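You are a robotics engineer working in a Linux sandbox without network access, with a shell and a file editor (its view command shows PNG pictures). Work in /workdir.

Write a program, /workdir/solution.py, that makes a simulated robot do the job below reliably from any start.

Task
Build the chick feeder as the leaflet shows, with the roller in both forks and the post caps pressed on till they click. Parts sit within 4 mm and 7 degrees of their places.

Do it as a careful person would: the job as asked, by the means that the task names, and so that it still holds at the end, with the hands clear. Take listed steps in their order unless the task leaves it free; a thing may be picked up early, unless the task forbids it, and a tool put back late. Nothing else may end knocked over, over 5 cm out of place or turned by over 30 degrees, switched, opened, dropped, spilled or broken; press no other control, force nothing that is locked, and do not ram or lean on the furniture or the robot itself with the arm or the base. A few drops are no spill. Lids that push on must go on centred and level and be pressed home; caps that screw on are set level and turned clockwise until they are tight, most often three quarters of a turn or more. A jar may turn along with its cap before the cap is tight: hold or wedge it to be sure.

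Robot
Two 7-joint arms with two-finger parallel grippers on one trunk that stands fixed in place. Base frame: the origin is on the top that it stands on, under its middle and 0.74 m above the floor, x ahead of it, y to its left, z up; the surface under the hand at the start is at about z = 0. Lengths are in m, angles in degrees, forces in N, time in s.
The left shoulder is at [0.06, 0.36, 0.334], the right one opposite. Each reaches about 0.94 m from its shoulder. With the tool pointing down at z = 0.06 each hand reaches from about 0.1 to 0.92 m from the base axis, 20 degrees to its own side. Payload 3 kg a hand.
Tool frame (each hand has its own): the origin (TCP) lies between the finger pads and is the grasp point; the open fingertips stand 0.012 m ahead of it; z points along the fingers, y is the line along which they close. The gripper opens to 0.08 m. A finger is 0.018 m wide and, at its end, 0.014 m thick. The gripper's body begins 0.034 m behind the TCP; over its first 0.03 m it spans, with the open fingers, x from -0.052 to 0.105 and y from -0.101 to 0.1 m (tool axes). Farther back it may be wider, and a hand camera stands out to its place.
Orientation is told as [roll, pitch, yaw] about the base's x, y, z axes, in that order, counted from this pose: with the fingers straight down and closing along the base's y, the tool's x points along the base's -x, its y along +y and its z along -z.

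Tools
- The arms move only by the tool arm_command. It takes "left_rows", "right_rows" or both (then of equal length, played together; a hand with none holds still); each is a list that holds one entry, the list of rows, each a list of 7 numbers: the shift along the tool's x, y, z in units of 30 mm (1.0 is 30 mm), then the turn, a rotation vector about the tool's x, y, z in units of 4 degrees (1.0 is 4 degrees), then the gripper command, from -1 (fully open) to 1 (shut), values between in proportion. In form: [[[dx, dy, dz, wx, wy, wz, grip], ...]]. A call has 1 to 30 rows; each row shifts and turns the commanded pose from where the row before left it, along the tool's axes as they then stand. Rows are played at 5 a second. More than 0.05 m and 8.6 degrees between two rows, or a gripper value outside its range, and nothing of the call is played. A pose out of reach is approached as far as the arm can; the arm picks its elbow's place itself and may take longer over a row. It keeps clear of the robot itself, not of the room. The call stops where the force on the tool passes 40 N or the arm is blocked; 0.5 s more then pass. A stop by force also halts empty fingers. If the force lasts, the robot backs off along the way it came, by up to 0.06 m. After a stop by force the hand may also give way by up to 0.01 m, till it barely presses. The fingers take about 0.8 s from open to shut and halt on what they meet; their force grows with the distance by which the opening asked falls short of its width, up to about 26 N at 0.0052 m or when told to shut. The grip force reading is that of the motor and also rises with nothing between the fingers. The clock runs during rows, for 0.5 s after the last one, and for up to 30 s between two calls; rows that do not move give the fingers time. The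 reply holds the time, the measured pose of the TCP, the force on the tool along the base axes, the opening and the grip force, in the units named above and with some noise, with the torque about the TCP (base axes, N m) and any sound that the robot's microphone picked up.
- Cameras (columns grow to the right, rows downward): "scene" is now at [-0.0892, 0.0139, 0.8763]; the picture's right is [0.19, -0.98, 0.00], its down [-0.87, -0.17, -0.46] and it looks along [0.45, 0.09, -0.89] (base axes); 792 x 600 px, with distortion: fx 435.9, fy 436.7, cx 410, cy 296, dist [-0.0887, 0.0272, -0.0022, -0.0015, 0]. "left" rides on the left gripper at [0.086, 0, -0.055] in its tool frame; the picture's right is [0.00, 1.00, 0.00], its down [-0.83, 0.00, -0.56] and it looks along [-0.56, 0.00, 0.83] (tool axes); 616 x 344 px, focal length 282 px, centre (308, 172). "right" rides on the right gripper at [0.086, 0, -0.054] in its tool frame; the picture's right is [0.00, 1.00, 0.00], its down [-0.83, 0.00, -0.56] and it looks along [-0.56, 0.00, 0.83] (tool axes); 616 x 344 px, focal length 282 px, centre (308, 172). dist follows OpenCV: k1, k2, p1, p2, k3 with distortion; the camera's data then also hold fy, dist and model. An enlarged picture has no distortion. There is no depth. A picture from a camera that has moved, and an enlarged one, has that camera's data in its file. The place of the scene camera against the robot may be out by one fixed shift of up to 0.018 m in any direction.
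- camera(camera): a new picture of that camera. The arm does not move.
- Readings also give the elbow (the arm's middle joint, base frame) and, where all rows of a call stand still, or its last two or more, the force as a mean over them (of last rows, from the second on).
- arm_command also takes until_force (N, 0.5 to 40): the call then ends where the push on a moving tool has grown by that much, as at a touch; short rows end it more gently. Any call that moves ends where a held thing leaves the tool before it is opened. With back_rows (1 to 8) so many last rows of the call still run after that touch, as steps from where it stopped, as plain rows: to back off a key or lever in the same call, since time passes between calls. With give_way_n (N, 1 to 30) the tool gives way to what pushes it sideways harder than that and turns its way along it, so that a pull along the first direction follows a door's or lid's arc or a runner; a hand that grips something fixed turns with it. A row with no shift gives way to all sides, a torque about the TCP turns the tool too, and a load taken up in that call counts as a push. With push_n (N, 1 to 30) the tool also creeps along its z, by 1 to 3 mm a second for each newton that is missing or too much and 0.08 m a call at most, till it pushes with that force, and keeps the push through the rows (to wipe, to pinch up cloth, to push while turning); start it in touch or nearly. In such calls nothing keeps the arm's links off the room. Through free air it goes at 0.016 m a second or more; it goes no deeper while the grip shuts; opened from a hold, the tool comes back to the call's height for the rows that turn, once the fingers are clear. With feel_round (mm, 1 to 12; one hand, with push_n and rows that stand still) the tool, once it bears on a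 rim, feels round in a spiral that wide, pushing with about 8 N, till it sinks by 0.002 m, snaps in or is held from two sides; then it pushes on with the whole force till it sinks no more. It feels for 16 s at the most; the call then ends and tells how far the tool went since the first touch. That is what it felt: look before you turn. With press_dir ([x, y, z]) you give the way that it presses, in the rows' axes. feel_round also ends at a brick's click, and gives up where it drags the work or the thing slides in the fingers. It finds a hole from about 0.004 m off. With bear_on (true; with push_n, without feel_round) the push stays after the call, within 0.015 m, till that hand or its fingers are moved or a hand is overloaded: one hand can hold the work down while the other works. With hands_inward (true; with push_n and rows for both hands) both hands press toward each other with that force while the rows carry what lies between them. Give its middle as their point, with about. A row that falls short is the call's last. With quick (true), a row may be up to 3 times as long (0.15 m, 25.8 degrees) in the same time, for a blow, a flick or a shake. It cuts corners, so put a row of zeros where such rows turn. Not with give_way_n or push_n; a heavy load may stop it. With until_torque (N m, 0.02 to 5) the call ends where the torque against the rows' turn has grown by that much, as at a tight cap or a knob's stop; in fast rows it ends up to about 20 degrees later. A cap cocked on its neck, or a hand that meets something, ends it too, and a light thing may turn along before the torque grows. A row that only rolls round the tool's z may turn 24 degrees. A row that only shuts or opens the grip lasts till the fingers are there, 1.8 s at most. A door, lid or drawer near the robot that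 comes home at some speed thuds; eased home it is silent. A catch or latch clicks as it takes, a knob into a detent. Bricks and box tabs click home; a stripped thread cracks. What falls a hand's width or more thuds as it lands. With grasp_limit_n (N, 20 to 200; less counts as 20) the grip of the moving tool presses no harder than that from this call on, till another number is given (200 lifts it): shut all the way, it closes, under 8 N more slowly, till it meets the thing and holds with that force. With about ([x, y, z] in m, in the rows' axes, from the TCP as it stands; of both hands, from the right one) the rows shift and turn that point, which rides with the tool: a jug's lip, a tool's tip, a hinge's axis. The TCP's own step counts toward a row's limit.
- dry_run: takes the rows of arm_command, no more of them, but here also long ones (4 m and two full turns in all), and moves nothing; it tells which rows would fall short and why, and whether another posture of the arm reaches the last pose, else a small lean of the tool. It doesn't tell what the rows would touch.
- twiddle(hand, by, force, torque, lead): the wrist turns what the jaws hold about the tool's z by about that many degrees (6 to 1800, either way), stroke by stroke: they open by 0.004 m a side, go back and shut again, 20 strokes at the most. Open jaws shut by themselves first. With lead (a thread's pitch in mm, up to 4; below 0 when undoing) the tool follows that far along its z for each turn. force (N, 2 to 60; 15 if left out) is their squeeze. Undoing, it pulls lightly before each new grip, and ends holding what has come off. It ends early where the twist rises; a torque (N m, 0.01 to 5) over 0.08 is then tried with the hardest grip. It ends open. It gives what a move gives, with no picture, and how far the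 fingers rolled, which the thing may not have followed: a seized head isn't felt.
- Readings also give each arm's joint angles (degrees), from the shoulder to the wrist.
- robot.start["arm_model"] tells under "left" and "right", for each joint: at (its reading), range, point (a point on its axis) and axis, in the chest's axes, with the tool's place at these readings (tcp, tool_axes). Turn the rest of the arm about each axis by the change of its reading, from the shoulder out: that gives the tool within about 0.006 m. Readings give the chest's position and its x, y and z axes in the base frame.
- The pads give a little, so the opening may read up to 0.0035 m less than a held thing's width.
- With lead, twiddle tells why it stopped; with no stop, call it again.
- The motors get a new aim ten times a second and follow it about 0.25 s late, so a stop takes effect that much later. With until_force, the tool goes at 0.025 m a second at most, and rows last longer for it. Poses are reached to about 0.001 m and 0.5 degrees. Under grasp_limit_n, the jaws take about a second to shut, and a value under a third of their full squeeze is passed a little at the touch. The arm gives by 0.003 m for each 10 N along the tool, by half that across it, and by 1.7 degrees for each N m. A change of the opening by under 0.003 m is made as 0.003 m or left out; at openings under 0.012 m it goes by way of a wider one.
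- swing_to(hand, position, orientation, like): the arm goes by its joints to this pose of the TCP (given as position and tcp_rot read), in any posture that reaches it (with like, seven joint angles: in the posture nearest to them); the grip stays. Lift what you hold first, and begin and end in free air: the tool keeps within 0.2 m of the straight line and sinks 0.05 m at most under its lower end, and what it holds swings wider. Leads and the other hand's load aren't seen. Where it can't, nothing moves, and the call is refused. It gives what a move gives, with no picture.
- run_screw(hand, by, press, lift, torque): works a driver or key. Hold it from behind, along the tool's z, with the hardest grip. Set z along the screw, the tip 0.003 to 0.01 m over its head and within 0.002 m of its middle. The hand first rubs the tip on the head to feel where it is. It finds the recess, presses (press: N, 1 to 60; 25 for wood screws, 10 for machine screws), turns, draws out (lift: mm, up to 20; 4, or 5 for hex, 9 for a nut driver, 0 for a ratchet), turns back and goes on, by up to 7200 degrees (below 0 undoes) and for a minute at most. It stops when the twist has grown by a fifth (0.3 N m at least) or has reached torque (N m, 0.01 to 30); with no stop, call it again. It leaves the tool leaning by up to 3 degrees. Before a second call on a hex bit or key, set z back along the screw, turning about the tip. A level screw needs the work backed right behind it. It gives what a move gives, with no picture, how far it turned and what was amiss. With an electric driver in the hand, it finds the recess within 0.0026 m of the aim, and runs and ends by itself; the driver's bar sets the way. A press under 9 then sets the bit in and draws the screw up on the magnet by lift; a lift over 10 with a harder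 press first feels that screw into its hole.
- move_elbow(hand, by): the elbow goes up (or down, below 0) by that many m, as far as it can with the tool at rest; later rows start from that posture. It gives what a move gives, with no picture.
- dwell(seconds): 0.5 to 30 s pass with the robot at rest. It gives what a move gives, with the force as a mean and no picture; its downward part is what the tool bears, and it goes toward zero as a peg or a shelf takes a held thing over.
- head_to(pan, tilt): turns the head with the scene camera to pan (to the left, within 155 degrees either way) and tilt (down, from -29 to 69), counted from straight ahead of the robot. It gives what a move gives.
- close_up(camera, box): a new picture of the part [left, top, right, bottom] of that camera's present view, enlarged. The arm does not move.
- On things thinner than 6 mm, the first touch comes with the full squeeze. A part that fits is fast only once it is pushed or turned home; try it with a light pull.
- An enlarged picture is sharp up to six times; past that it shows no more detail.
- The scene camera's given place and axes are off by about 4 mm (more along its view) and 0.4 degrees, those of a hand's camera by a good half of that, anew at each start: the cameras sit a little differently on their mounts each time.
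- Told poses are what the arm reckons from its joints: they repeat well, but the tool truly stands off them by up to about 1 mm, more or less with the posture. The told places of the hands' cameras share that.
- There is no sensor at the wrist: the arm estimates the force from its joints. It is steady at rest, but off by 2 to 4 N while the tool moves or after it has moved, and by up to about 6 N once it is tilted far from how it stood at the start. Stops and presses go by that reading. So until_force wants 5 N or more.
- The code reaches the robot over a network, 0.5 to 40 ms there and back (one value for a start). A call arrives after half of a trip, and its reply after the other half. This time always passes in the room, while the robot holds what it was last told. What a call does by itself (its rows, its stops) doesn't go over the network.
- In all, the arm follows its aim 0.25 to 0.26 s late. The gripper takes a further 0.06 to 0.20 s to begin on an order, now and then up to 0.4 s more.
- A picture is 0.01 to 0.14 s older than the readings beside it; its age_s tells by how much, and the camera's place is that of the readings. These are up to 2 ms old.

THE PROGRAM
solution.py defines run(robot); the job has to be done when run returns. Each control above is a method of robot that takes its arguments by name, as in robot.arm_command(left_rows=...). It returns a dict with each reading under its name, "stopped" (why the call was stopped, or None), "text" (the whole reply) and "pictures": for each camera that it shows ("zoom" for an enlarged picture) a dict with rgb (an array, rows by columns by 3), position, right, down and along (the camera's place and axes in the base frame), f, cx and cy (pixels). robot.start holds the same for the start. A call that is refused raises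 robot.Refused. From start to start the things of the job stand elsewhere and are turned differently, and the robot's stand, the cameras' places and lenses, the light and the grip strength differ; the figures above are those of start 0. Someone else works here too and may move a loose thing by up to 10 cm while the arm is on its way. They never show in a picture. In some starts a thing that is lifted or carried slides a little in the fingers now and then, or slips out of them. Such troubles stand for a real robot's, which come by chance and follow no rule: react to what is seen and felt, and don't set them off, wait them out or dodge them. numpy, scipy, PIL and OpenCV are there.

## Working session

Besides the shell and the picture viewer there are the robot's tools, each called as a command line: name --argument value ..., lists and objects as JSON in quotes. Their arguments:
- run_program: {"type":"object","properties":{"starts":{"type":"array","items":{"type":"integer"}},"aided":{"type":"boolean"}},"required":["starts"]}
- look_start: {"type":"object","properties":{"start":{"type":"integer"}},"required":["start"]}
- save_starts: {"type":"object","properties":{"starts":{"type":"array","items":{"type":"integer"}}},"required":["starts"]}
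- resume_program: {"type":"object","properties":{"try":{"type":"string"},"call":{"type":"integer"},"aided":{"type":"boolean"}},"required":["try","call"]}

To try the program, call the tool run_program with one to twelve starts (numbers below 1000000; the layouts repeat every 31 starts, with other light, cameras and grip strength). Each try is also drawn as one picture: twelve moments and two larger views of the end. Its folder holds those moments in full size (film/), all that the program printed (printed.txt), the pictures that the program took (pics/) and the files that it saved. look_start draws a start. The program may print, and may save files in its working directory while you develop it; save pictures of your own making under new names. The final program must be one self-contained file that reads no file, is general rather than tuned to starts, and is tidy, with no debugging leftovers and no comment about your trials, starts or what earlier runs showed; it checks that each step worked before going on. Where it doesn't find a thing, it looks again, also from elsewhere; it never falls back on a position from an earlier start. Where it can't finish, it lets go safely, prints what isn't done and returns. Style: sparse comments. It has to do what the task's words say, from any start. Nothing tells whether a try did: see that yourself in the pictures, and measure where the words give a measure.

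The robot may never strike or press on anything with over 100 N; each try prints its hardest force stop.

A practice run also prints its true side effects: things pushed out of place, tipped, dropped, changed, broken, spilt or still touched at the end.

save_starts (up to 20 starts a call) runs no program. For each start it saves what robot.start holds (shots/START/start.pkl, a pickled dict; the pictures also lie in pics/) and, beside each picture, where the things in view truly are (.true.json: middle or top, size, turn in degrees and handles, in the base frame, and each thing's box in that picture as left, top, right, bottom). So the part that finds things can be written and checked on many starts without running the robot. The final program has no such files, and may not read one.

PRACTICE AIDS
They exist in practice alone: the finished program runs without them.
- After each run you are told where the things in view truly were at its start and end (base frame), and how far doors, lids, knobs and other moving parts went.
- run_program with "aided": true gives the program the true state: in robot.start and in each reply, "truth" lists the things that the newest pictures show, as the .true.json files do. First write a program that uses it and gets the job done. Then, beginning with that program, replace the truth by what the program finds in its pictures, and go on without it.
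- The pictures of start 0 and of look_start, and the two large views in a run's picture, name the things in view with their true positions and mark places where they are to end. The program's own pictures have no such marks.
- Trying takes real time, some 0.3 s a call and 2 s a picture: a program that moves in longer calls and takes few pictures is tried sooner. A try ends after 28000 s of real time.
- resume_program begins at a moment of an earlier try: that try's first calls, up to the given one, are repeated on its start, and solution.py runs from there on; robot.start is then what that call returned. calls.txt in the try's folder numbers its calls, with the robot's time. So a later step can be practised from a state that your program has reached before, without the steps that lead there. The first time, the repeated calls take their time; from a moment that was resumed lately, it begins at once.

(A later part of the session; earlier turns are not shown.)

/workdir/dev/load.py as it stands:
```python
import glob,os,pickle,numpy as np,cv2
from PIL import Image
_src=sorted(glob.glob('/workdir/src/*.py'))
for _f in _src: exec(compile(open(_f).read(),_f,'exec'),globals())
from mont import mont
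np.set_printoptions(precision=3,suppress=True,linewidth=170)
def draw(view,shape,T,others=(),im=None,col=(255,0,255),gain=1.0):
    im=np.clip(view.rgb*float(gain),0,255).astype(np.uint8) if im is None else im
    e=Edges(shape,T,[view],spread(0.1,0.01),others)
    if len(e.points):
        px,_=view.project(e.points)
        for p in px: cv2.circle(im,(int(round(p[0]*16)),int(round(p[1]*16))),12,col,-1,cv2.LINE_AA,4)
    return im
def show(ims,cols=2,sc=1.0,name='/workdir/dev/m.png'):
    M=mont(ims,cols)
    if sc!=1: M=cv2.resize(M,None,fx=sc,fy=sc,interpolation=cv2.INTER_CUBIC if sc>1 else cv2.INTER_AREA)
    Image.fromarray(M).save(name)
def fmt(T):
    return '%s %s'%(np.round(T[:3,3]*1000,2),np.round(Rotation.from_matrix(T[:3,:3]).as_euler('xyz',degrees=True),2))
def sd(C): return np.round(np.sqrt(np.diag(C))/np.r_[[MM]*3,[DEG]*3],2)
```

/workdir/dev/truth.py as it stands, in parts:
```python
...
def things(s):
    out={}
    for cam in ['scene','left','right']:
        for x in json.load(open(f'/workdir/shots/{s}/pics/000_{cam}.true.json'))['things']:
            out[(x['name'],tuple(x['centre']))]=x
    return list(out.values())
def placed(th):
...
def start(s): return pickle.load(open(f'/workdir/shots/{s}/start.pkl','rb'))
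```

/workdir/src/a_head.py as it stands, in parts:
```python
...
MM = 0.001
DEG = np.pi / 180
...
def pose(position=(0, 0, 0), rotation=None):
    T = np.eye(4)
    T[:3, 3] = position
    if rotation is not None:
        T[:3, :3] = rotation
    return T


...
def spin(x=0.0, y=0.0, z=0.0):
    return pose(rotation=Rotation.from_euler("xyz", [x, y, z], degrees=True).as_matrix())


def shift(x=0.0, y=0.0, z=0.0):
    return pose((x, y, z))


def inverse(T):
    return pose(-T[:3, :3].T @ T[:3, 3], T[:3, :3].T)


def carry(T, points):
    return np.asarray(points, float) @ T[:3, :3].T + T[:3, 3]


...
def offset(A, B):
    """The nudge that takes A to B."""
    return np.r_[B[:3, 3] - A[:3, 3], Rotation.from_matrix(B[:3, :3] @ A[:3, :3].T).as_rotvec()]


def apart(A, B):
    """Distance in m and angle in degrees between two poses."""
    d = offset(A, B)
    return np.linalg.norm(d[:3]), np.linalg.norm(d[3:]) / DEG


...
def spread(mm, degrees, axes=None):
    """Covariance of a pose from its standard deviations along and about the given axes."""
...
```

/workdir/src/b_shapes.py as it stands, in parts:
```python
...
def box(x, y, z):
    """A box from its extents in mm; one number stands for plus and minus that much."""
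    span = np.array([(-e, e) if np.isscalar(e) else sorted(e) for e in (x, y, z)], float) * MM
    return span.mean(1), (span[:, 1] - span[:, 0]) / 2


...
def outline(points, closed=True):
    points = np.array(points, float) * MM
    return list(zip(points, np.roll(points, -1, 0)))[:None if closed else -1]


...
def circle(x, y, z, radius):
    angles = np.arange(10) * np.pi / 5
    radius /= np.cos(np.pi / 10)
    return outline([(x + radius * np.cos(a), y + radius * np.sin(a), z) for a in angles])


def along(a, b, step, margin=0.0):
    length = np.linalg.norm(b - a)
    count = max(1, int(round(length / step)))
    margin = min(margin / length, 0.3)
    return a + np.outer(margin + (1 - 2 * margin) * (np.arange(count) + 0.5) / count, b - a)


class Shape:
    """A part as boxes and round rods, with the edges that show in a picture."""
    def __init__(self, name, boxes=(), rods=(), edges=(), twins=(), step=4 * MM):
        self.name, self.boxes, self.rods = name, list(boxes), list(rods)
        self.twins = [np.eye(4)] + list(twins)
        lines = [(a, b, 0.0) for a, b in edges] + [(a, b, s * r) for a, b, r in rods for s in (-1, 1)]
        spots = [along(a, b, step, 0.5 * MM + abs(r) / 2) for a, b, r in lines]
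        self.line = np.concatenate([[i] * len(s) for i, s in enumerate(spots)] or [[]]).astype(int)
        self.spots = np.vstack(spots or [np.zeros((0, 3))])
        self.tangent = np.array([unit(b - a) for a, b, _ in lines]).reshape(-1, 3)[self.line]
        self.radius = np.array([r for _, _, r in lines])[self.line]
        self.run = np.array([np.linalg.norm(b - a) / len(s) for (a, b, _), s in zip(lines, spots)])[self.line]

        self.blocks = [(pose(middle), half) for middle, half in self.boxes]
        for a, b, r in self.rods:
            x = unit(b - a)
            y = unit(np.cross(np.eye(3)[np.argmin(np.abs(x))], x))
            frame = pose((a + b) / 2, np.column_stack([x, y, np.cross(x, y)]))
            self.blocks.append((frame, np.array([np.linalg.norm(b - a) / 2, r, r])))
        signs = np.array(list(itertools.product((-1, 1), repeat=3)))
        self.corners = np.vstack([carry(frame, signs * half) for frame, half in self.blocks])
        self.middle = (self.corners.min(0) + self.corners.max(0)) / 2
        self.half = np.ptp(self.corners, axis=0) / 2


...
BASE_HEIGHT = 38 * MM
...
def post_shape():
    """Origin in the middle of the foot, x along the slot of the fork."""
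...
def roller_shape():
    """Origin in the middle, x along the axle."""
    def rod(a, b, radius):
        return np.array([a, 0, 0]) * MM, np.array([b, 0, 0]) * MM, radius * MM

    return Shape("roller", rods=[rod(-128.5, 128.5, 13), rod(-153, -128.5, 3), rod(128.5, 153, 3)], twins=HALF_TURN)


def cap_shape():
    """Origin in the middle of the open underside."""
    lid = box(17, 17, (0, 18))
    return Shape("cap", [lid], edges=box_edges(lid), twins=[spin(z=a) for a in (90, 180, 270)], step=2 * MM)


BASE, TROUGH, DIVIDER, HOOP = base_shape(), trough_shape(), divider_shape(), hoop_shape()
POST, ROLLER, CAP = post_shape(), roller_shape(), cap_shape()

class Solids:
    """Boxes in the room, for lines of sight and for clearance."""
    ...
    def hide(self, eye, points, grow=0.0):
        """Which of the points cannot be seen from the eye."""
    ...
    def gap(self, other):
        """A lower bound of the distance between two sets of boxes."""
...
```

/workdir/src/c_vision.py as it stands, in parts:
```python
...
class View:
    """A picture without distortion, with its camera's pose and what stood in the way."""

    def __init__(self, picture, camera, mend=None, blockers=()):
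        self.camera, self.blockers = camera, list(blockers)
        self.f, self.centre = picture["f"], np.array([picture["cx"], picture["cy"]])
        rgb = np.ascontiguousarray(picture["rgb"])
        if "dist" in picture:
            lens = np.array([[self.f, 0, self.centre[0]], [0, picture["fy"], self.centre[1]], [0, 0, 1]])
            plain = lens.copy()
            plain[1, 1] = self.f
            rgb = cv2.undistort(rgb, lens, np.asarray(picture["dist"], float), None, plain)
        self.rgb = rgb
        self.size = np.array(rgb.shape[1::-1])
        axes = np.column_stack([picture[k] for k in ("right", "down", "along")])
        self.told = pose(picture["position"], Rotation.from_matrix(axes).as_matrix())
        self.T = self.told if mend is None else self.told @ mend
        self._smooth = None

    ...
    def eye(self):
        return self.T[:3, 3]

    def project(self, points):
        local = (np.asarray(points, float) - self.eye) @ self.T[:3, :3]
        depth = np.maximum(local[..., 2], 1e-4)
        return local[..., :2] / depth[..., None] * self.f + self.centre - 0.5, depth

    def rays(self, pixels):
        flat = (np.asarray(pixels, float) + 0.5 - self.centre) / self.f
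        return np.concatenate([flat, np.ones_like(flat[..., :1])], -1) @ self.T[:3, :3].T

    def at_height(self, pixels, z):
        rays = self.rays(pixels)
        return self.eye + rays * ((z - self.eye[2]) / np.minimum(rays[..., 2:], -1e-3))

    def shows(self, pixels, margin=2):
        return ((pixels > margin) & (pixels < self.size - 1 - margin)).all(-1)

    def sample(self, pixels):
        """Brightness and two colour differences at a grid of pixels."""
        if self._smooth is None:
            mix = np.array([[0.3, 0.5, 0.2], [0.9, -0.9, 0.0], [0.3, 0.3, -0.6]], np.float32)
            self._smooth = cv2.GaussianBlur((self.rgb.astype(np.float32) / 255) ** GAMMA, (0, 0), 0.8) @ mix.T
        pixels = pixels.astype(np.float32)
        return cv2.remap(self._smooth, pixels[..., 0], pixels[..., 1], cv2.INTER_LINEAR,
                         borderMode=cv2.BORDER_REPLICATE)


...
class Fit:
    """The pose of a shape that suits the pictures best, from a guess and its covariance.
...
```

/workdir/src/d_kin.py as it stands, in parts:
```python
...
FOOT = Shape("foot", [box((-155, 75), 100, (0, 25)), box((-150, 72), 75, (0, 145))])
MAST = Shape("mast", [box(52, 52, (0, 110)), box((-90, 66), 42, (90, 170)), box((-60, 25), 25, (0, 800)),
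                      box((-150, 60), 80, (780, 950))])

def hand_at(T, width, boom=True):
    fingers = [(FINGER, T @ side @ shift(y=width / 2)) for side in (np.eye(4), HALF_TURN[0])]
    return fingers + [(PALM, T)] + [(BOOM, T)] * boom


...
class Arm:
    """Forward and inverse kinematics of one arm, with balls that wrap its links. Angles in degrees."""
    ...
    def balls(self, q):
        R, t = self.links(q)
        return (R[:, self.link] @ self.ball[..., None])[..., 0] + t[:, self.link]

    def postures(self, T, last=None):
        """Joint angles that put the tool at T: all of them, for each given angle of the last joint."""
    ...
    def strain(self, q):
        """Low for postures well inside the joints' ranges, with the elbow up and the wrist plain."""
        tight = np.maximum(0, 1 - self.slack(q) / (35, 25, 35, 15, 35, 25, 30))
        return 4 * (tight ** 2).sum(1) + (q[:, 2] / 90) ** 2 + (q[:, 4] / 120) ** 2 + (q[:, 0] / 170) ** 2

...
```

View /workdir/dev/m.png

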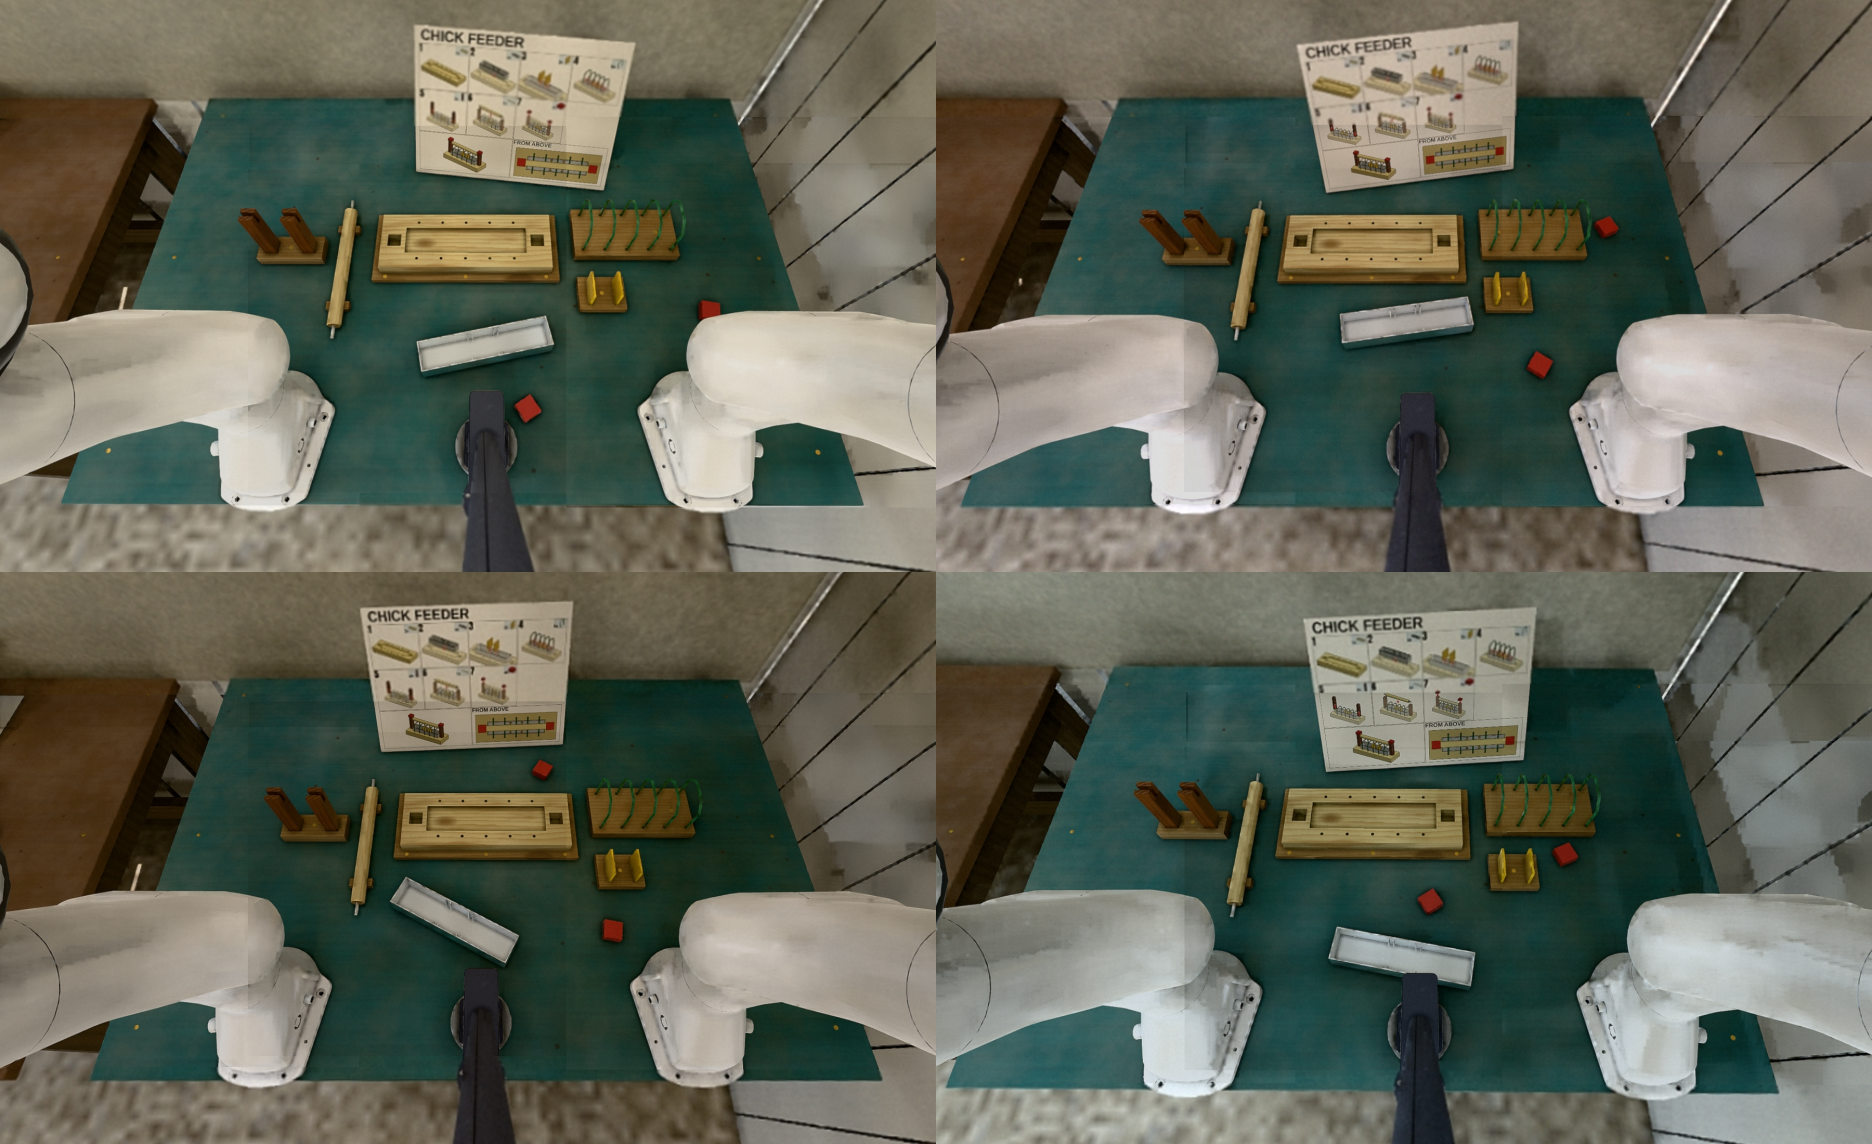

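```bash
cd /workdir && python3 - <<'E'
import re
p='src/b_shapes.py'; s=open(p).read()
s=s.replace('''        self.half = np.ptp(self.corners, axis=0) / 2
''','''        self.half = np.ptp(self.corners, axis=0) / 2
''')
open(p,'w').write(s)
p='src/c_vision.py'; s=open(p).read()
s=s.replace('''    def __init__(self, picture, camera, mend=None, blockers=()):
        self.camera, self.blockers = camera, list(blockers)
''','''    def __init__(self, picture, camera, mend=None, blockers=(), balance=1.0):
        self.camera, self.blockers, self.balance = camera, list(blockers), balance
''')
s=s.replace('''    def sample(self, pixels):''','''    def sharpen(self, tiles, zoom):
        """Enlarges this picture and lays enlarged pictures of its parts over it."""
        self.f, self.centre, self.size = self.f * zoom, self.centre * zoom, (self.size * zoom).astype(int)
        whole = cv2.resize(self.rgb, tuple(self.size), interpolation=cv2.INTER_CUBIC)
        self.rgb = whole.copy()
        for tile in tiles:
            corners = (tile.size - 1) * np.array([[0, 0], [1, 0], [1, 1], [0, 1]])
            there = self.project(self.eye + tile.rays(corners))[0]
            warp = cv2.getPerspectiveTransform(np.float32(corners), np.float32(there))
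            patch = cv2.warpPerspective(tile.rgb, warp, tuple(self.size))
            inside = cv2.warpPerspective(np.ones(tile.size[::-1], np.float32), warp, tuple(self.size)) > 0.999
            self.rgb[inside] = np.minimum(patch[inside] * (whole[inside].mean() / patch[inside].mean()), 255)

    def marks(self, tint):
        """1 where the picture has that tint, -1 where it has not, 0 where something is in the way."""
        rgb = cv2.GaussianBlur(self.rgb.astype(np.float32), (0, 0), 0.8) * np.float32(self.balance)
        hue, saturation, value = cv2.split(cv2.cvtColor(rgb, cv2.COLOR_RGB2HSV))
        hue_from, hue_to, least, most = tint
        alike = ((hue - hue_from) % 360 <= hue_to - hue_from) & (saturation >= least) & (saturation <= most)
        marks = np.where(alike & (value > 12), 1, -1).astype(np.int8)
        for shape, T in self.blockers:
            for corners in carry(T, shape.corners).reshape(-1, 8, 3):
                pixels, depth = self.project(corners)
                if depth.min() > 5 * MM:
                    cv2.fillConvexPoly(marks, cv2.convexHull(pixels.astype(np.int32)), 0)
        marks[[0, -1]] = marks[:, [0, -1]] = 0
        return marks

    def read(self, image, points):
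        pixels = np.clip(np.rint(self.project(points)[0]), 0, self.size - 1).astype(int)
        return image[pixels[..., 1], pixels[..., 0]]

    def sample(self, pixels):''')
open(p,'w').write(s)
E
cat > src/d_find.py <<'E'


# ---------------------------------------------------------------- finding things by colour

def grid(x, y, z):
    return np.array(list(itertools.product(*(np.atleast_1d(e) for e in (x, y, z))))) * MM


def across(half, count):
    return np.linspace(-half, half, count)


class Looks:
    """A thing's tint (hues and saturations), points of it that show the tint, and how it can rest."""

    def __init__(self, tint, core, *rests):
        self.tint, self.rests = tint, rests
        self.core = core[np.argsort(np.linalg.norm(core - np.median(core, axis=0), axis=1))]


WOOD = np.array([1.08, 1.0, 0.68])
TABLE_TINT = (156, 200, 0.18, 0.85)
LOOKS = {
    BASE: Looks((34, 66, 0.12, 0.58), grid(across(164, 11), (-54, 0, 54), 0), shift(z=BASE_HEIGHT)),
    LEAFLET: Looks((0, 360, 0, 0.32), np.vstack([grid(0, across(203, 15), 6), grid(0, (-204, 204), (40, 80, 120))]),
                   spin(y=20)),
    TROUGH: Looks((0, 360, 0, 0.17), grid(across(114, 11), (-22, 0, 22), 40), np.eye(4)),
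    DIVIDER: Looks((44, 62, 0.52, 1), grid(0, across(21, 5), (20, 32, 44, 54)), shift(z=4 * MM)),
    HOOP: Looks((80, 154, 0.3, 1), np.vstack([along(a, b, 9 * MM) for a, b, _ in HOOP.rods])[2:-2], shift(z=4 * MM)),
    POST: Looks((18, 38, 0.78, 1), grid((-9, 9), (-9, 9), (35, 55, 75, 95, 115, 141)), shift(z=3 * MM)),
    ROLLER: Looks((38, 62, 0.14, 0.8), grid(across(122, 11), (-7, 0, 7), 3), shift(z=15 * MM)),
    CAP: Looks((-20, 19, 0.55, 1), grid(across(14, 3), across(14, 3), (3, 16)), np.eye(4)),
}


def guesses(shape, view, marks, rest, allowed):
    """Poses at which the shape would cover its tint in the picture, with their scores, the best first."""
    core = carry(rest, LOOKS[shape].core)
    corners = carry(rest, shape.corners)
    low, high = corners.min(0), corners.max(0)
    size = np.linalg.norm(high - low)
    step = np.clip(size / 50, 2 * MM, 6 * MM)
    spots = view.at_height(np.argwhere(marks > 0)[:, ::-1], core[0, 2])
    cells = np.rint(spots[allowed(spots)][:, :2] / step)
    cells = np.unique(cells[:, 0] + 1j * cells[:, 1])
    spots = np.column_stack([cells.real * step, cells.imag * step, np.zeros(len(cells))])
    ring = np.array([(x, y) for x in (-1, -0.5, 0, 0.5, 1) for y in (-1, -0.5, 0, 0.5, 1) if max(abs(x), abs(y)) == 1])
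    ring = (low + high)[:2] / 2 + ring * ((high - low)[:2] / 2 + 9 * MM)
    halo = np.array([[(x, y, z) for z in (low[2], high[2])] for x, y in ring])
    found = []
    for yaw in np.arange(0, 360, np.clip(4 * step / size / DEG, 3, 10)):
        T = spin(z=yaw) @ shift(*-core[0, :2])
        points = carry(T, core)
        near = spots[view.read(marks, spots[:, None] + points[-5:]).sum(1) > 0]
        score = view.read(marks, near[:, None] + points).mean(1)
        score -= (view.read(marks, near[:, None, None] + carry(T, halo)).min(2) > 0).mean(1)
        found += [(score[i], near[i], T @ rest) for i in np.flatnonzero(score > 0.25)]
    found.sort(key=lambda entry: -entry[0])
    while found:
        score, spot, T = found[0]
        yield score, shift(*spot) @ T
        found = [entry for entry in found if np.hypot(*(entry[1] - spot)[:2]) > max(0.02, size / 5)]


def tinge(shape, T, view, marks):
    """The share of the thing that shows its tint, of what can be seen of it."""
    seen = view.read(marks, carry(T, LOOKS[shape].core))
    return (seen > 0).sum() / max((seen != 0).sum(), 0.3 * len(seen))


def find(shape, view, allowed, others=(), most=1, rests=None):
    """Fits of the things of that shape that the picture shows where allowed, the best first."""
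    marks = view.marks(LOOKS[shape].tint)
    fits = []
    for rest in rests or LOOKS[shape].rests[:1]:
        for _, T in itertools.islice(guesses(shape, view, marks, rest, allowed), most + 3):
            lean = 3.0 if shape is HOOP else 0.3
            fit = Fit(shape, T, spread((5, 5, 2), (lean, lean, 5)), [view], others)
            fit.quality = fit.support * tinge(shape, fit.T, view, marks)
            fits.append(fit)
    found = []
    for fit in sorted(fits, key=lambda f: -f.quality):
        taken = Solids([(shape, f.T) for f in found] + list(others))
        if fit.quality > 0.35 and (not len(taken.half) or Solids([(shape, fit.T)]).gap(taken) > -6 * MM):
            found.append(fit)
    return found[:most]


def wood_balance(view, base):
    """Gains that give the base's top the same colour in every camera."""
    points = carry(base, grid(across(160, 21), (-52, 52), 0))
    points = points[view.shows(view.project(points)[0]) & ~Solids(view.blockers).hide(view.eye, points)]
    colour = np.median(view.read(view.rgb, points), axis=0)
    return WOOD * colour[1] / colour


def table_top(view):
    """The corners of the table, in the base frame's x and y."""
    painted = cv2.morphologyEx(np.uint8(view.marks(TABLE_TINT) > 0), cv2.MORPH_OPEN, np.ones((9, 9)))
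    _, labels, stats, _ = cv2.connectedComponentsWithStats(painted)
    large = 1 + np.flatnonzero(stats[1:, cv2.CC_STAT_AREA] > 0.03 * stats[1:, cv2.CC_STAT_AREA].max())
    spots = view.at_height(np.argwhere(np.isin(labels, large))[::7, ::-1], 0.0)[:, :2]
    return spots.min(0), spots.max(0)
E
git -C /workdir status >/dev/null 2>&1 || echo nogit
mv src/d_kin.py src/e_kin.py; mv src/e_rig.py src/f_rig.py
python3 - <<'E'
p='/workdir/src/b_shapes.py'; s=open(p).read()
s=s.replace('''BASE, TROUGH, DIVIDER, HOOP = base''','''def leaflet_shape():
    """The printed side: origin in the middle of its lower edge, z up the sheet, x into it."""
    face = outline([(0, -210, 0), (0, 210, 0), (0, 210, 282), (0, -210, 282)])
    return Shape("leaflet", [box((0, 2), 210, (0, 282))], edges=face, step=10 * MM)


BASE, TROUGH, DIVIDER, HOOP = base''').replace("POST, ROLLER, CAP = post_shape(), roller_shape(), cap_shape()","POST, ROLLER, CAP, LEAFLET = post_shape(), roller_shape(), cap_shape(), leaflet_shape()")
open(p,'w').write(s)
p='/workdir/src/e_kin.py'; s=open(p).read()
s=s.replace('''MAST = Shape("mast", [box(52, 52, (0, 110)), box((-90, 66), 42, (90, 170)), box((-60, 25), 25, (0, 800)),
                      box((-150, 60), 80, (780, 950))])''','''MAST = Shape("mast", [box(52, 52, (0, 30)), box((-90, 72), 34, (0, 115)), box((-60, 25), 25, (0, 800))])
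HEAD = Shape("head", [box((-150, 60), 80, (780, 950))])
KNUCKLE = Shape("knuckle", [box(52, 52, 52)])''')
open(p,'w').write(s)
E
cat > dev/t10.py <<'E'
from truth import *
import time,sys
def survey(s):
    L=pickle.load(open(glob.glob(f'/workdir/runs/*_start{s}/log.pkl')[-1],'rb'))
    v=View(L[0],'scene'); v.sharpen([View(p,'scene') for p in L[1:7]],2.5)
    st=start(0); chest=pose(st["chest position"], np.array(st["chest axes"]).T)
    B=[(MAST,np.eye(4))]
    for n,sg in (('left',1),('right',-1)):
        a=Arm(st['arm_model'][n],chest); T=L[0]['hands'][n][0]; q=a.postures(T); q=q[np.argmin(a.strain(q))]
        B+=hand_at(T,0.08)+[(KNUCKLE,shift(*b)) for b in a.balls(q[None])[0]]+[(FOOT,shift(0.06,0.36*sg))]
    v.blockers=B
    return v,L
if __name__=='__main__':
    ims=[]
    for s in (40,44):
        v,L=survey(s); im=v.rgb.copy(); m=v.marks(TABLE_TINT); im[m==0,2]=200; ims.append(im)
    show(ims,2,0.48)
E
cd dev && python3 t10.py
```

```text
nogit
```

View /workdir/dev/m.png

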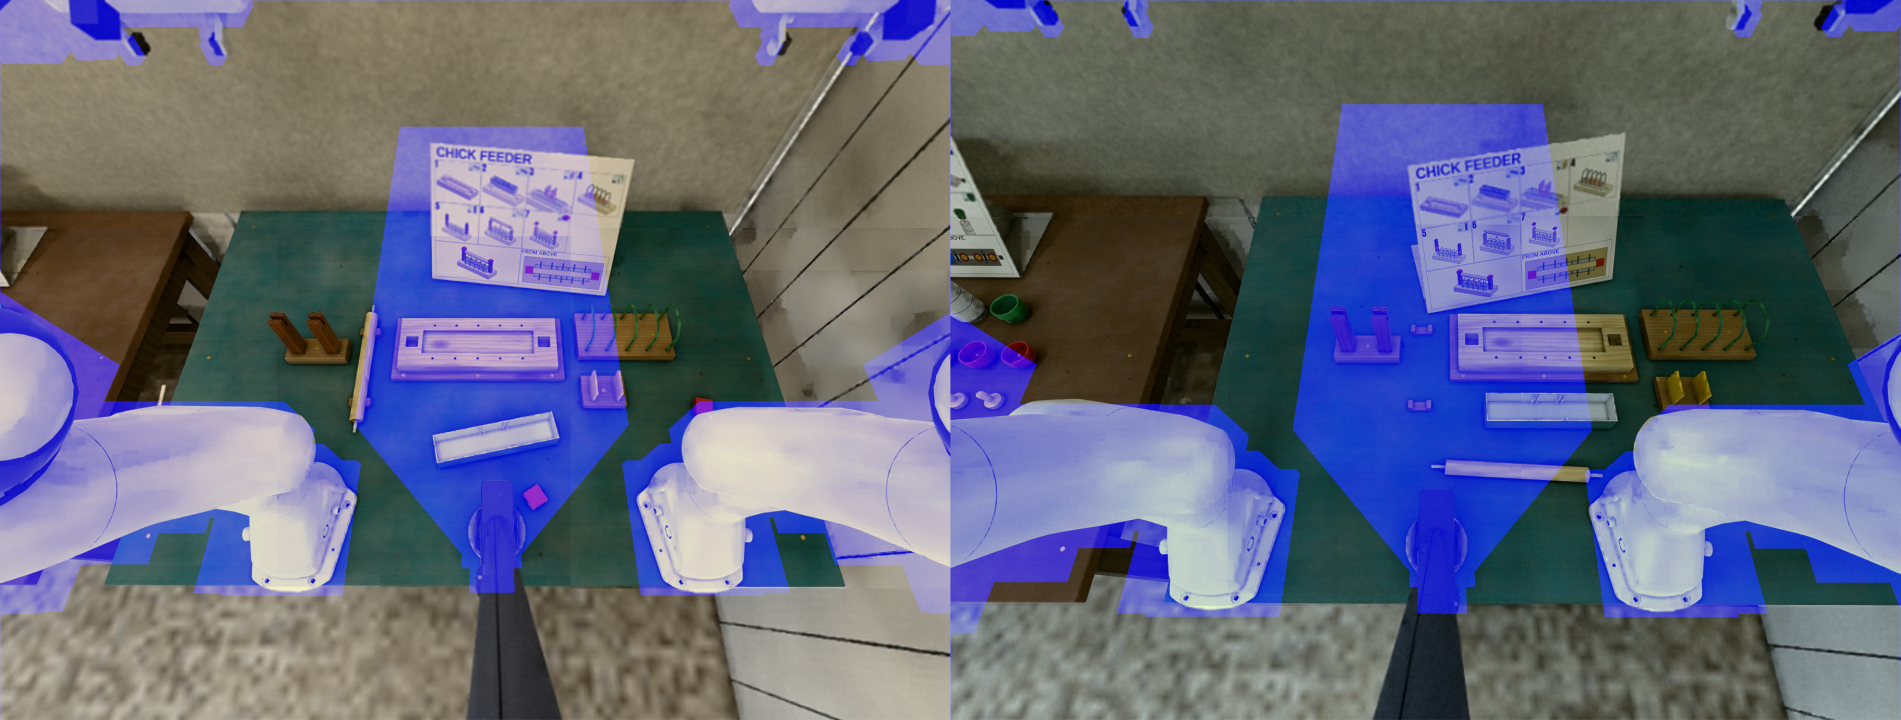

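```bash
cd /workdir/dev && cat > t11.py <<'E'
from truth import *
L=pickle.load(open('/workdir/runs/007_start0/log.pkl','rb'))
ims=[]
for i,p in enumerate(L[:6]):
    print(i,p.get('tag'),p['cam'],np.round(p['position'],3),np.round(p['along'],2))
    v=View(p,p['cam']); im=np.clip(v.rgb*1.5,0,255).astype(np.uint8)
    for x in np.arange(-0.2,0.11,0.05):
        for z in np.arange(0,0.9,0.05):
            px,d=v.project([x,0,z])
            if d>0.02 and v.shows(px): cv2.circle(im,tuple(int(a) for a in px),2,(255,255,0) if abs(x)<1e-6 else (255,0,255),-1)
    ims.append(im)
show(ims[:4],2,1.4)
E
python3 t11.py
```

```text
0  right [ 0.315 -0.102  0.355] [ 0.56  0.   -0.83]
1  left [0.383 0.222 0.234] [-0.85 -0.49 -0.18]
2  scene [-0.089  0.014  0.876] [ 0.45  0.09 -0.89]
3  scene [-0.087  0.     0.877] [ 0.47 -0.   -0.88]
```

View /workdir/dev/m.png

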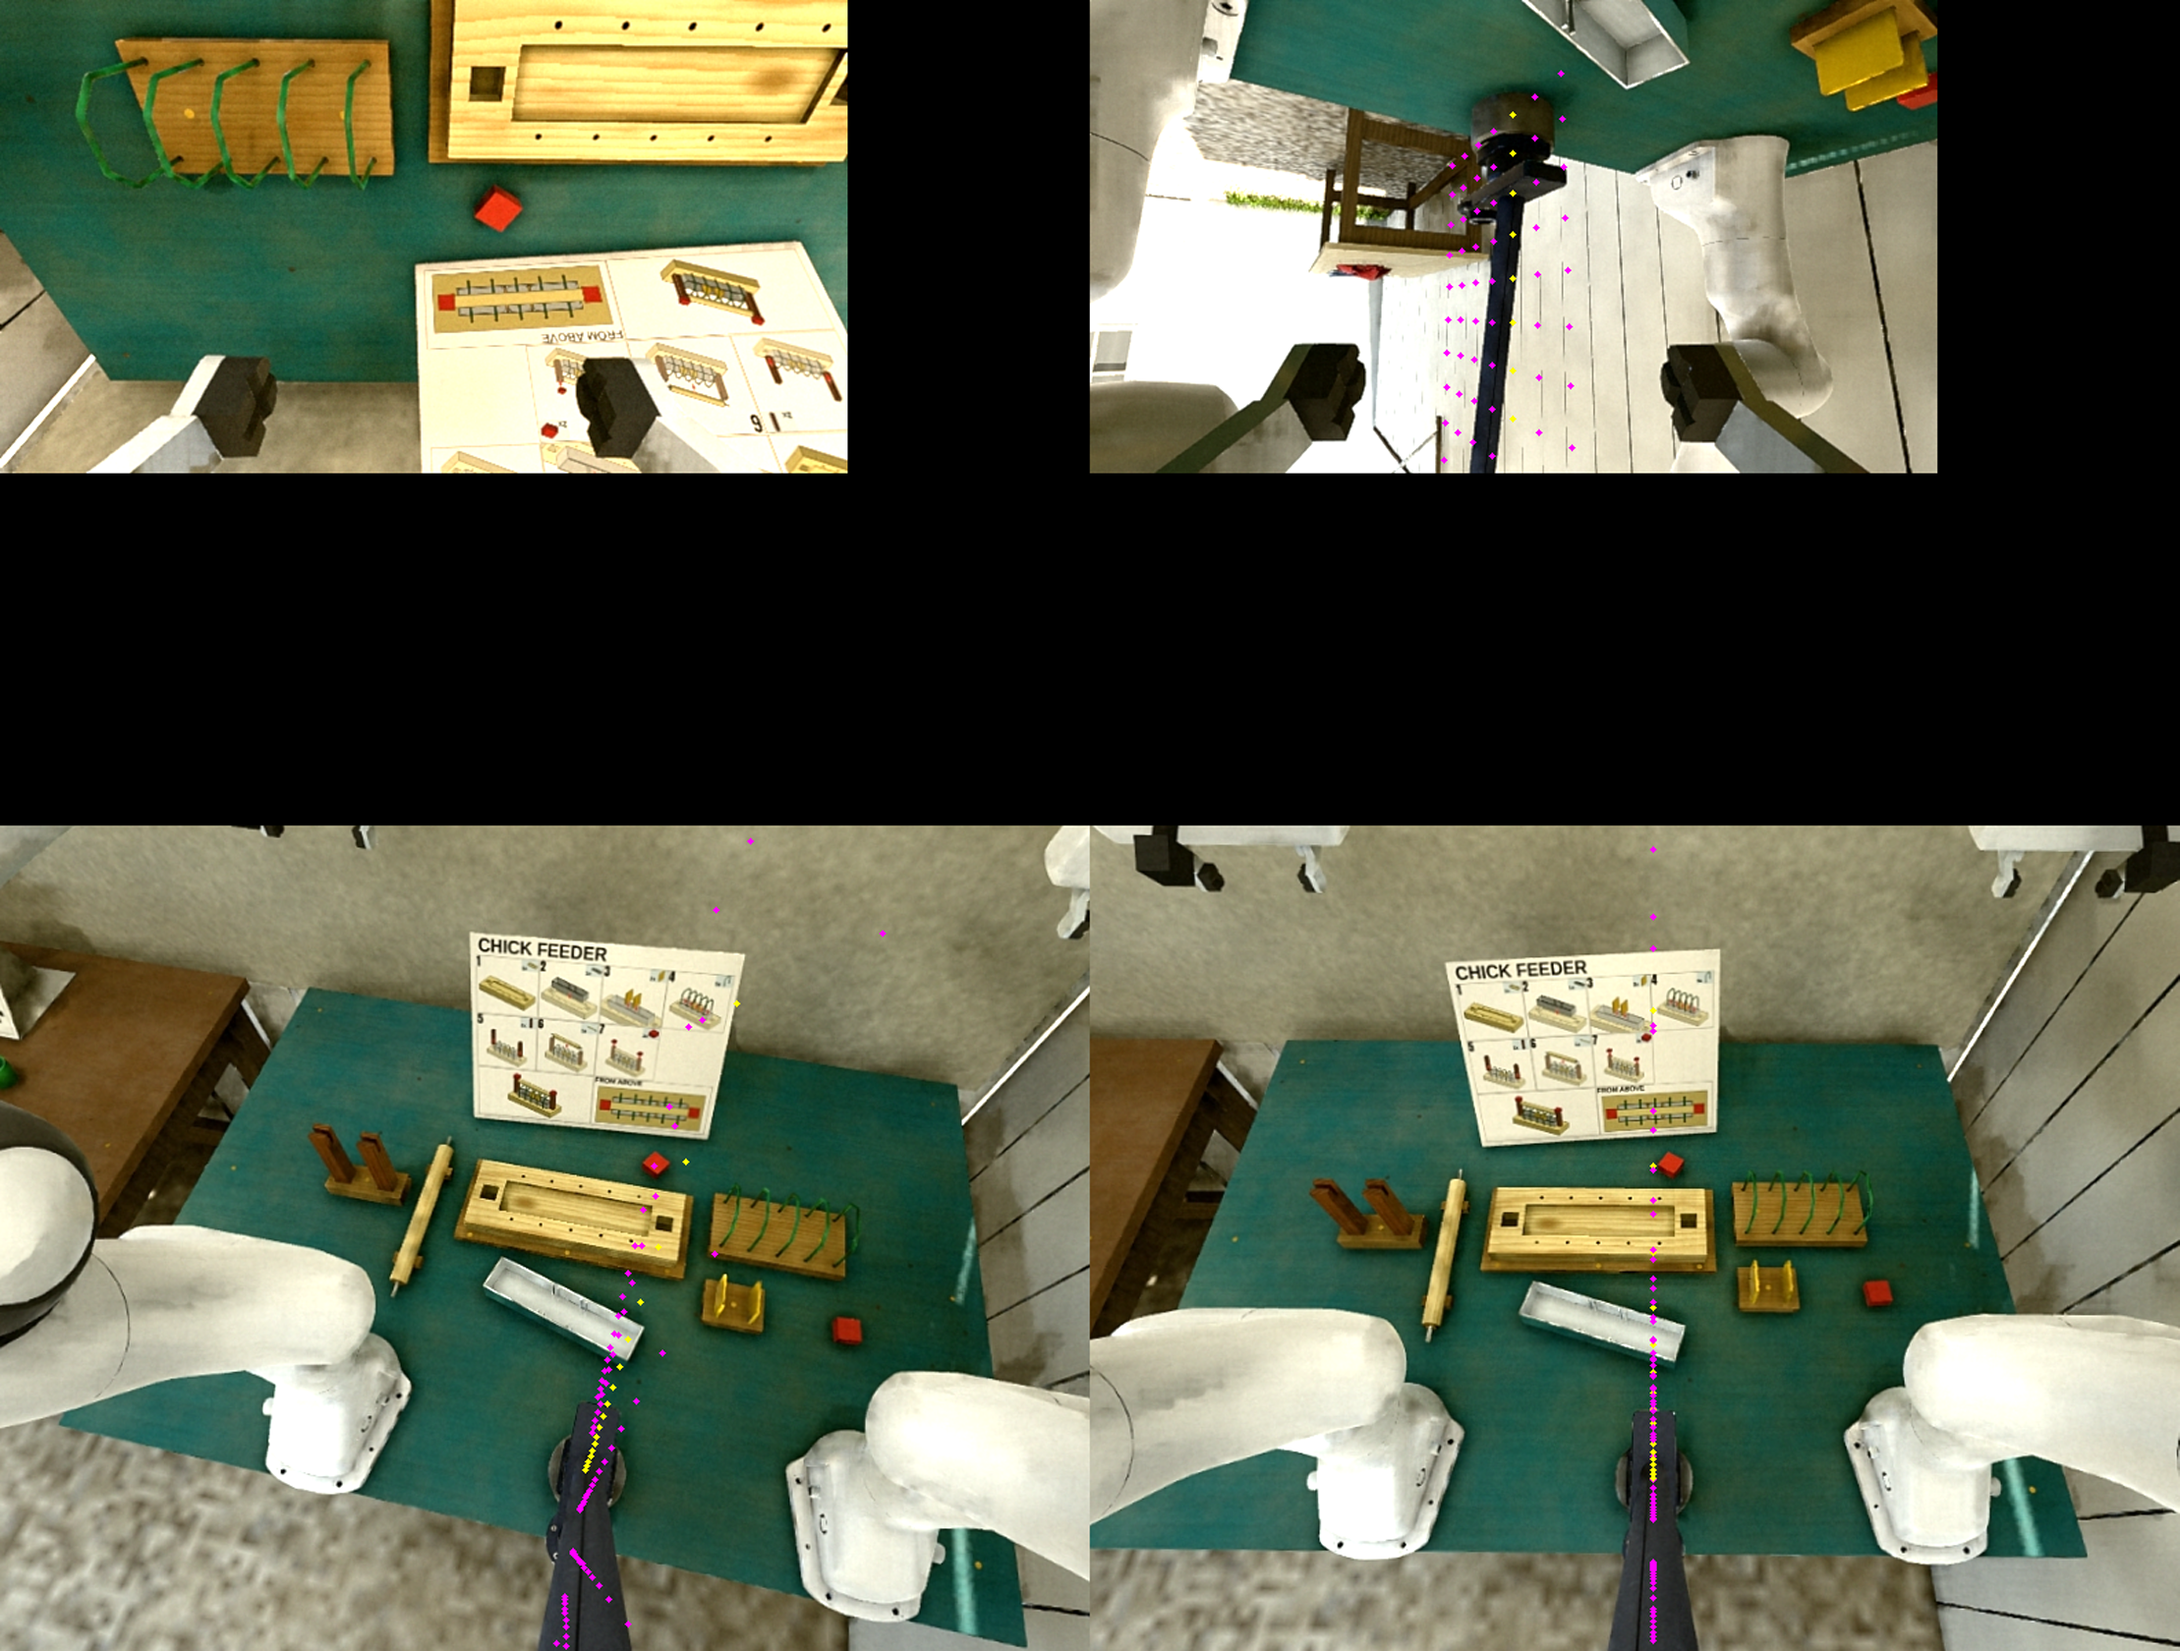

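```bash
cd /workdir && python3 - <<'E'
p='/workdir/src/e_kin.py'; s=open(p).read()
s=s.replace('''MAST = Shape("mast", [box(52, 52, (0, 30)), box((-90, 72), 34, (0, 115)), box((-60, 25), 25, (0, 800))])
HEAD = Shape("head", [box((-150, 60), 80, (780, 950))])''','''MAST = Shape("mast", [box(54, 34, (0, 80)), box(34, 54, (0, 80)), box((-130, 84), 26, (75, 118))],
             rods=[(np.array([0, 0, 0.11]), np.array([-0.17, 0, 0.78]), 20 * MM)])
HEAD = Shape("head", [box((-220, -20), 90, (780, 950))])''')
open(p,'w').write(s)
E
cat > dev/t11.py <<'E'
from t10 import *
def report(sh,fits,P):
    out=[]
    tr=[T for s,T in P if s is sh]
    for f in fits:
        if not tr: out.append('?%.2f'%f.quality); continue
        d=[(apart(f.T@w,T),) for T in tr for w in sh.twins]; e=min(d,key=lambda a:a[0][0]*1000+a[0][1])[0]
        out.append('%.2f/%.0fmm/%.0f'%(f.quality,e[0]*1000,e[1]))
    return '%s(%d) '%(sh.name,len(tr))+' '.join(out)
for s in map(int,sys.argv[1:]):
    v,L=survey(s); P=placed(things(s%31)); t=time.time()
    P=placed(L[0]['truth'])
    lo,hi=table_top(v)
    on=lambda p:((p[:,:2]>lo)&(p[:,:2]<hi)).all(1)
    b=find(BASE,v,on); print(s,lo,hi,report(BASE,b,P),'%.1fs'%(time.time()-t))
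    B=[T for sh,T in P if sh is BASE][0]; b=min((b[0].T@w for w in BASE.twins),key=lambda T:apart(T,B)[1])
    v.T=B@inverse(b)@v.T; v.balance=wood_balance(v,B); others=[(BASE,B)]
    lf=find(LEAFLET,v,on,others); x=[x for x in L[0]['truth'] if x['name']=='leaflet'][0]
    print('   leaflet',[('%.2f'%f.quality,fmt(f.T@shift(z=0.282))) for f in lf],x['centre'],x['yaw'],'%.1fs'%(time.time()-t))
    v.blockers+=[(LEAFLET,lf[0].T)]
    for sh,n in ((TROUGH,1),(DIVIDER,2),(HOOP,5),(POST,2),(ROLLER,1),(CAP,2)):
        f=find(sh,v,on,others,n+1); print('  ',report(sh,f,P),'%.1fs'%(time.time()-t))
E
cd dev && python3 t11.py 40 44
```

```text
40 [-0.081 -0.623] [0.821 0.683] base(1) 0.85/12mm/0 3.5sTraceback (most recent call last):
  File "/workdir/dev/t11.py", line 18, in <module>
    lf=find(LEAFLET,v,on,others); x=[x for x in L[0]['truth'] if x['name']=='leaflet'][0]
                                    ~~~~~~~~~~~~~~~~~~~~~~~~~~~~~~~~~~~~~~~~~~~~~~~~~~^^^
IndexError: list index out of range
```

```bash
cd /workdir/dev && python3 - <<'E'
from t10 import *
v,L=survey(40); print(L[0]['truth'][:2], [x['name'] for x in L[0]['truth']])
print([x for x in things(9) if x['name']=='leaflet'])
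E
sed -i "s/x=\[x for x in L\[0\]\['truth'\] if x\['name'\]=='leaflet'\]\[0\]/x=([x for x in things(s%31) if x['name']=='leaflet']+[dict(centre=0,yaw=0)])[0]/" t11.py; python3 t11.py 40 44
```

```text
[{'name': 'feed trough', 'centre': [0.172, 0.001, 0.02], 'size': [0.24, 0.056, 0.04], 'yaw': 102.0, 'tilt': 0, 'foot_top_z': [0.0, 0.04]}, {'name': 'wire hoop', 'centre': [0.415, -0.199, 0.052], 'size': [0.005, 0.089, 0.096], 'yaw': -90.0, 'tilt': 3, 'foot_top_z': [0.004, 0.1]}] ['feed trough', 'wire hoop', 'wire hoop', 'wire hoop', 'wire hoop', 'wire hoop', 'trough divider', 'forked post', 'trough divider', 'forked post', 'guard roller', 'post cap', 'post cap']
[{'name': 'leaflet', 'centre': [0.653, -0.063, 0.133], 'size': [0.42, 0.193, 0.265], 'yaw': -97.0, 'tilt': 0, 'foot_top_z': [0.0, 0.265], 'box': [403, 107, 616, 344]}]
40 [-0.081 -0.623] [0.821 0.683] base(1) 0.85/12mm/0 3.5s
   leaflet [] [0.653, -0.063, 0.133] -97.0 6.6sTraceback (most recent call last):
  File "/workdir/dev/t11.py", line 20, in <module>
    v.blockers+=[(LEAFLET,lf[0].T)]
                          ~~^^^
IndexError: list index out of range
```

```bash
cd /workdir/dev && cat > t12.py <<'E'
from t10 import *
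ims=[]
for s in (40,43,44,47):
    v,L=survey(s); P=placed(L[0]['truth']); B=[T for sh,T in P if sh is BASE][0]
    f=Fit(BASE,B,spread(10,0.7),[v],tries=300); v.T=B@inverse(f.T)@v.T; v.balance=wood_balance(v,B)
    x=[x for x in things(s%31) if x['name']=='leaflet'][0]
    T=pose((*x['centre'][:2],0))@spin(z=x['yaw']+90)@shift(-0.0965)@spin(y=20)
    c=v.read(v.rgb,carry(T,LOOKS[LEAFLET].core))*v.balance; h=cv2.cvtColor(c[None].astype(np.float32),cv2.COLOR_RGB2HSV)[0]; print(np.percentile(h,[10,50,90],axis=0).T.round(2).tolist())
    f=Fit(LEAFLET,T,spread(5,1),[v]); print(f.support,offset(T,f.T))
    im=draw(v,LEAFLET,T); px=v.project(carry(T,[0,0,.14]))[0].astype(int); ims.append(im[px[1]-210:px[1]+210,px[0]-280:px[0]+280])
show(ims,2)
E
python3 t12.py
```

```text
[[60.36, 67.8, 76.29], [0.07, 0.08, 0.08], [164.0, 170.0, 178.0]]
0.5134199392331551 [ 0.002  0.     0.002 -0.038  0.023 -0.03 ]
[[65.8, 77.07, 111.06], [0.03, 0.04, 0.05], [145.0, 152.0, 172.0]]
0.5235471028668802 [ 0.001 -0.     0.004  0.033  0.017  0.015]
[[51.49, 64.38, 90.43], [0.03, 0.06, 0.08], [119.69, 131.0, 146.0]]
0.5096472838792385 [ 0.001  0.001  0.003 -0.022  0.04  -0.013]
[[37.58, 50.7, 111.0], [0.01, 0.03, 0.06], [124.0, 142.33, 155.93]]
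0.4849879169417669 [ 0.003 -0.001  0.001  0.05   0.013  0.025]
```

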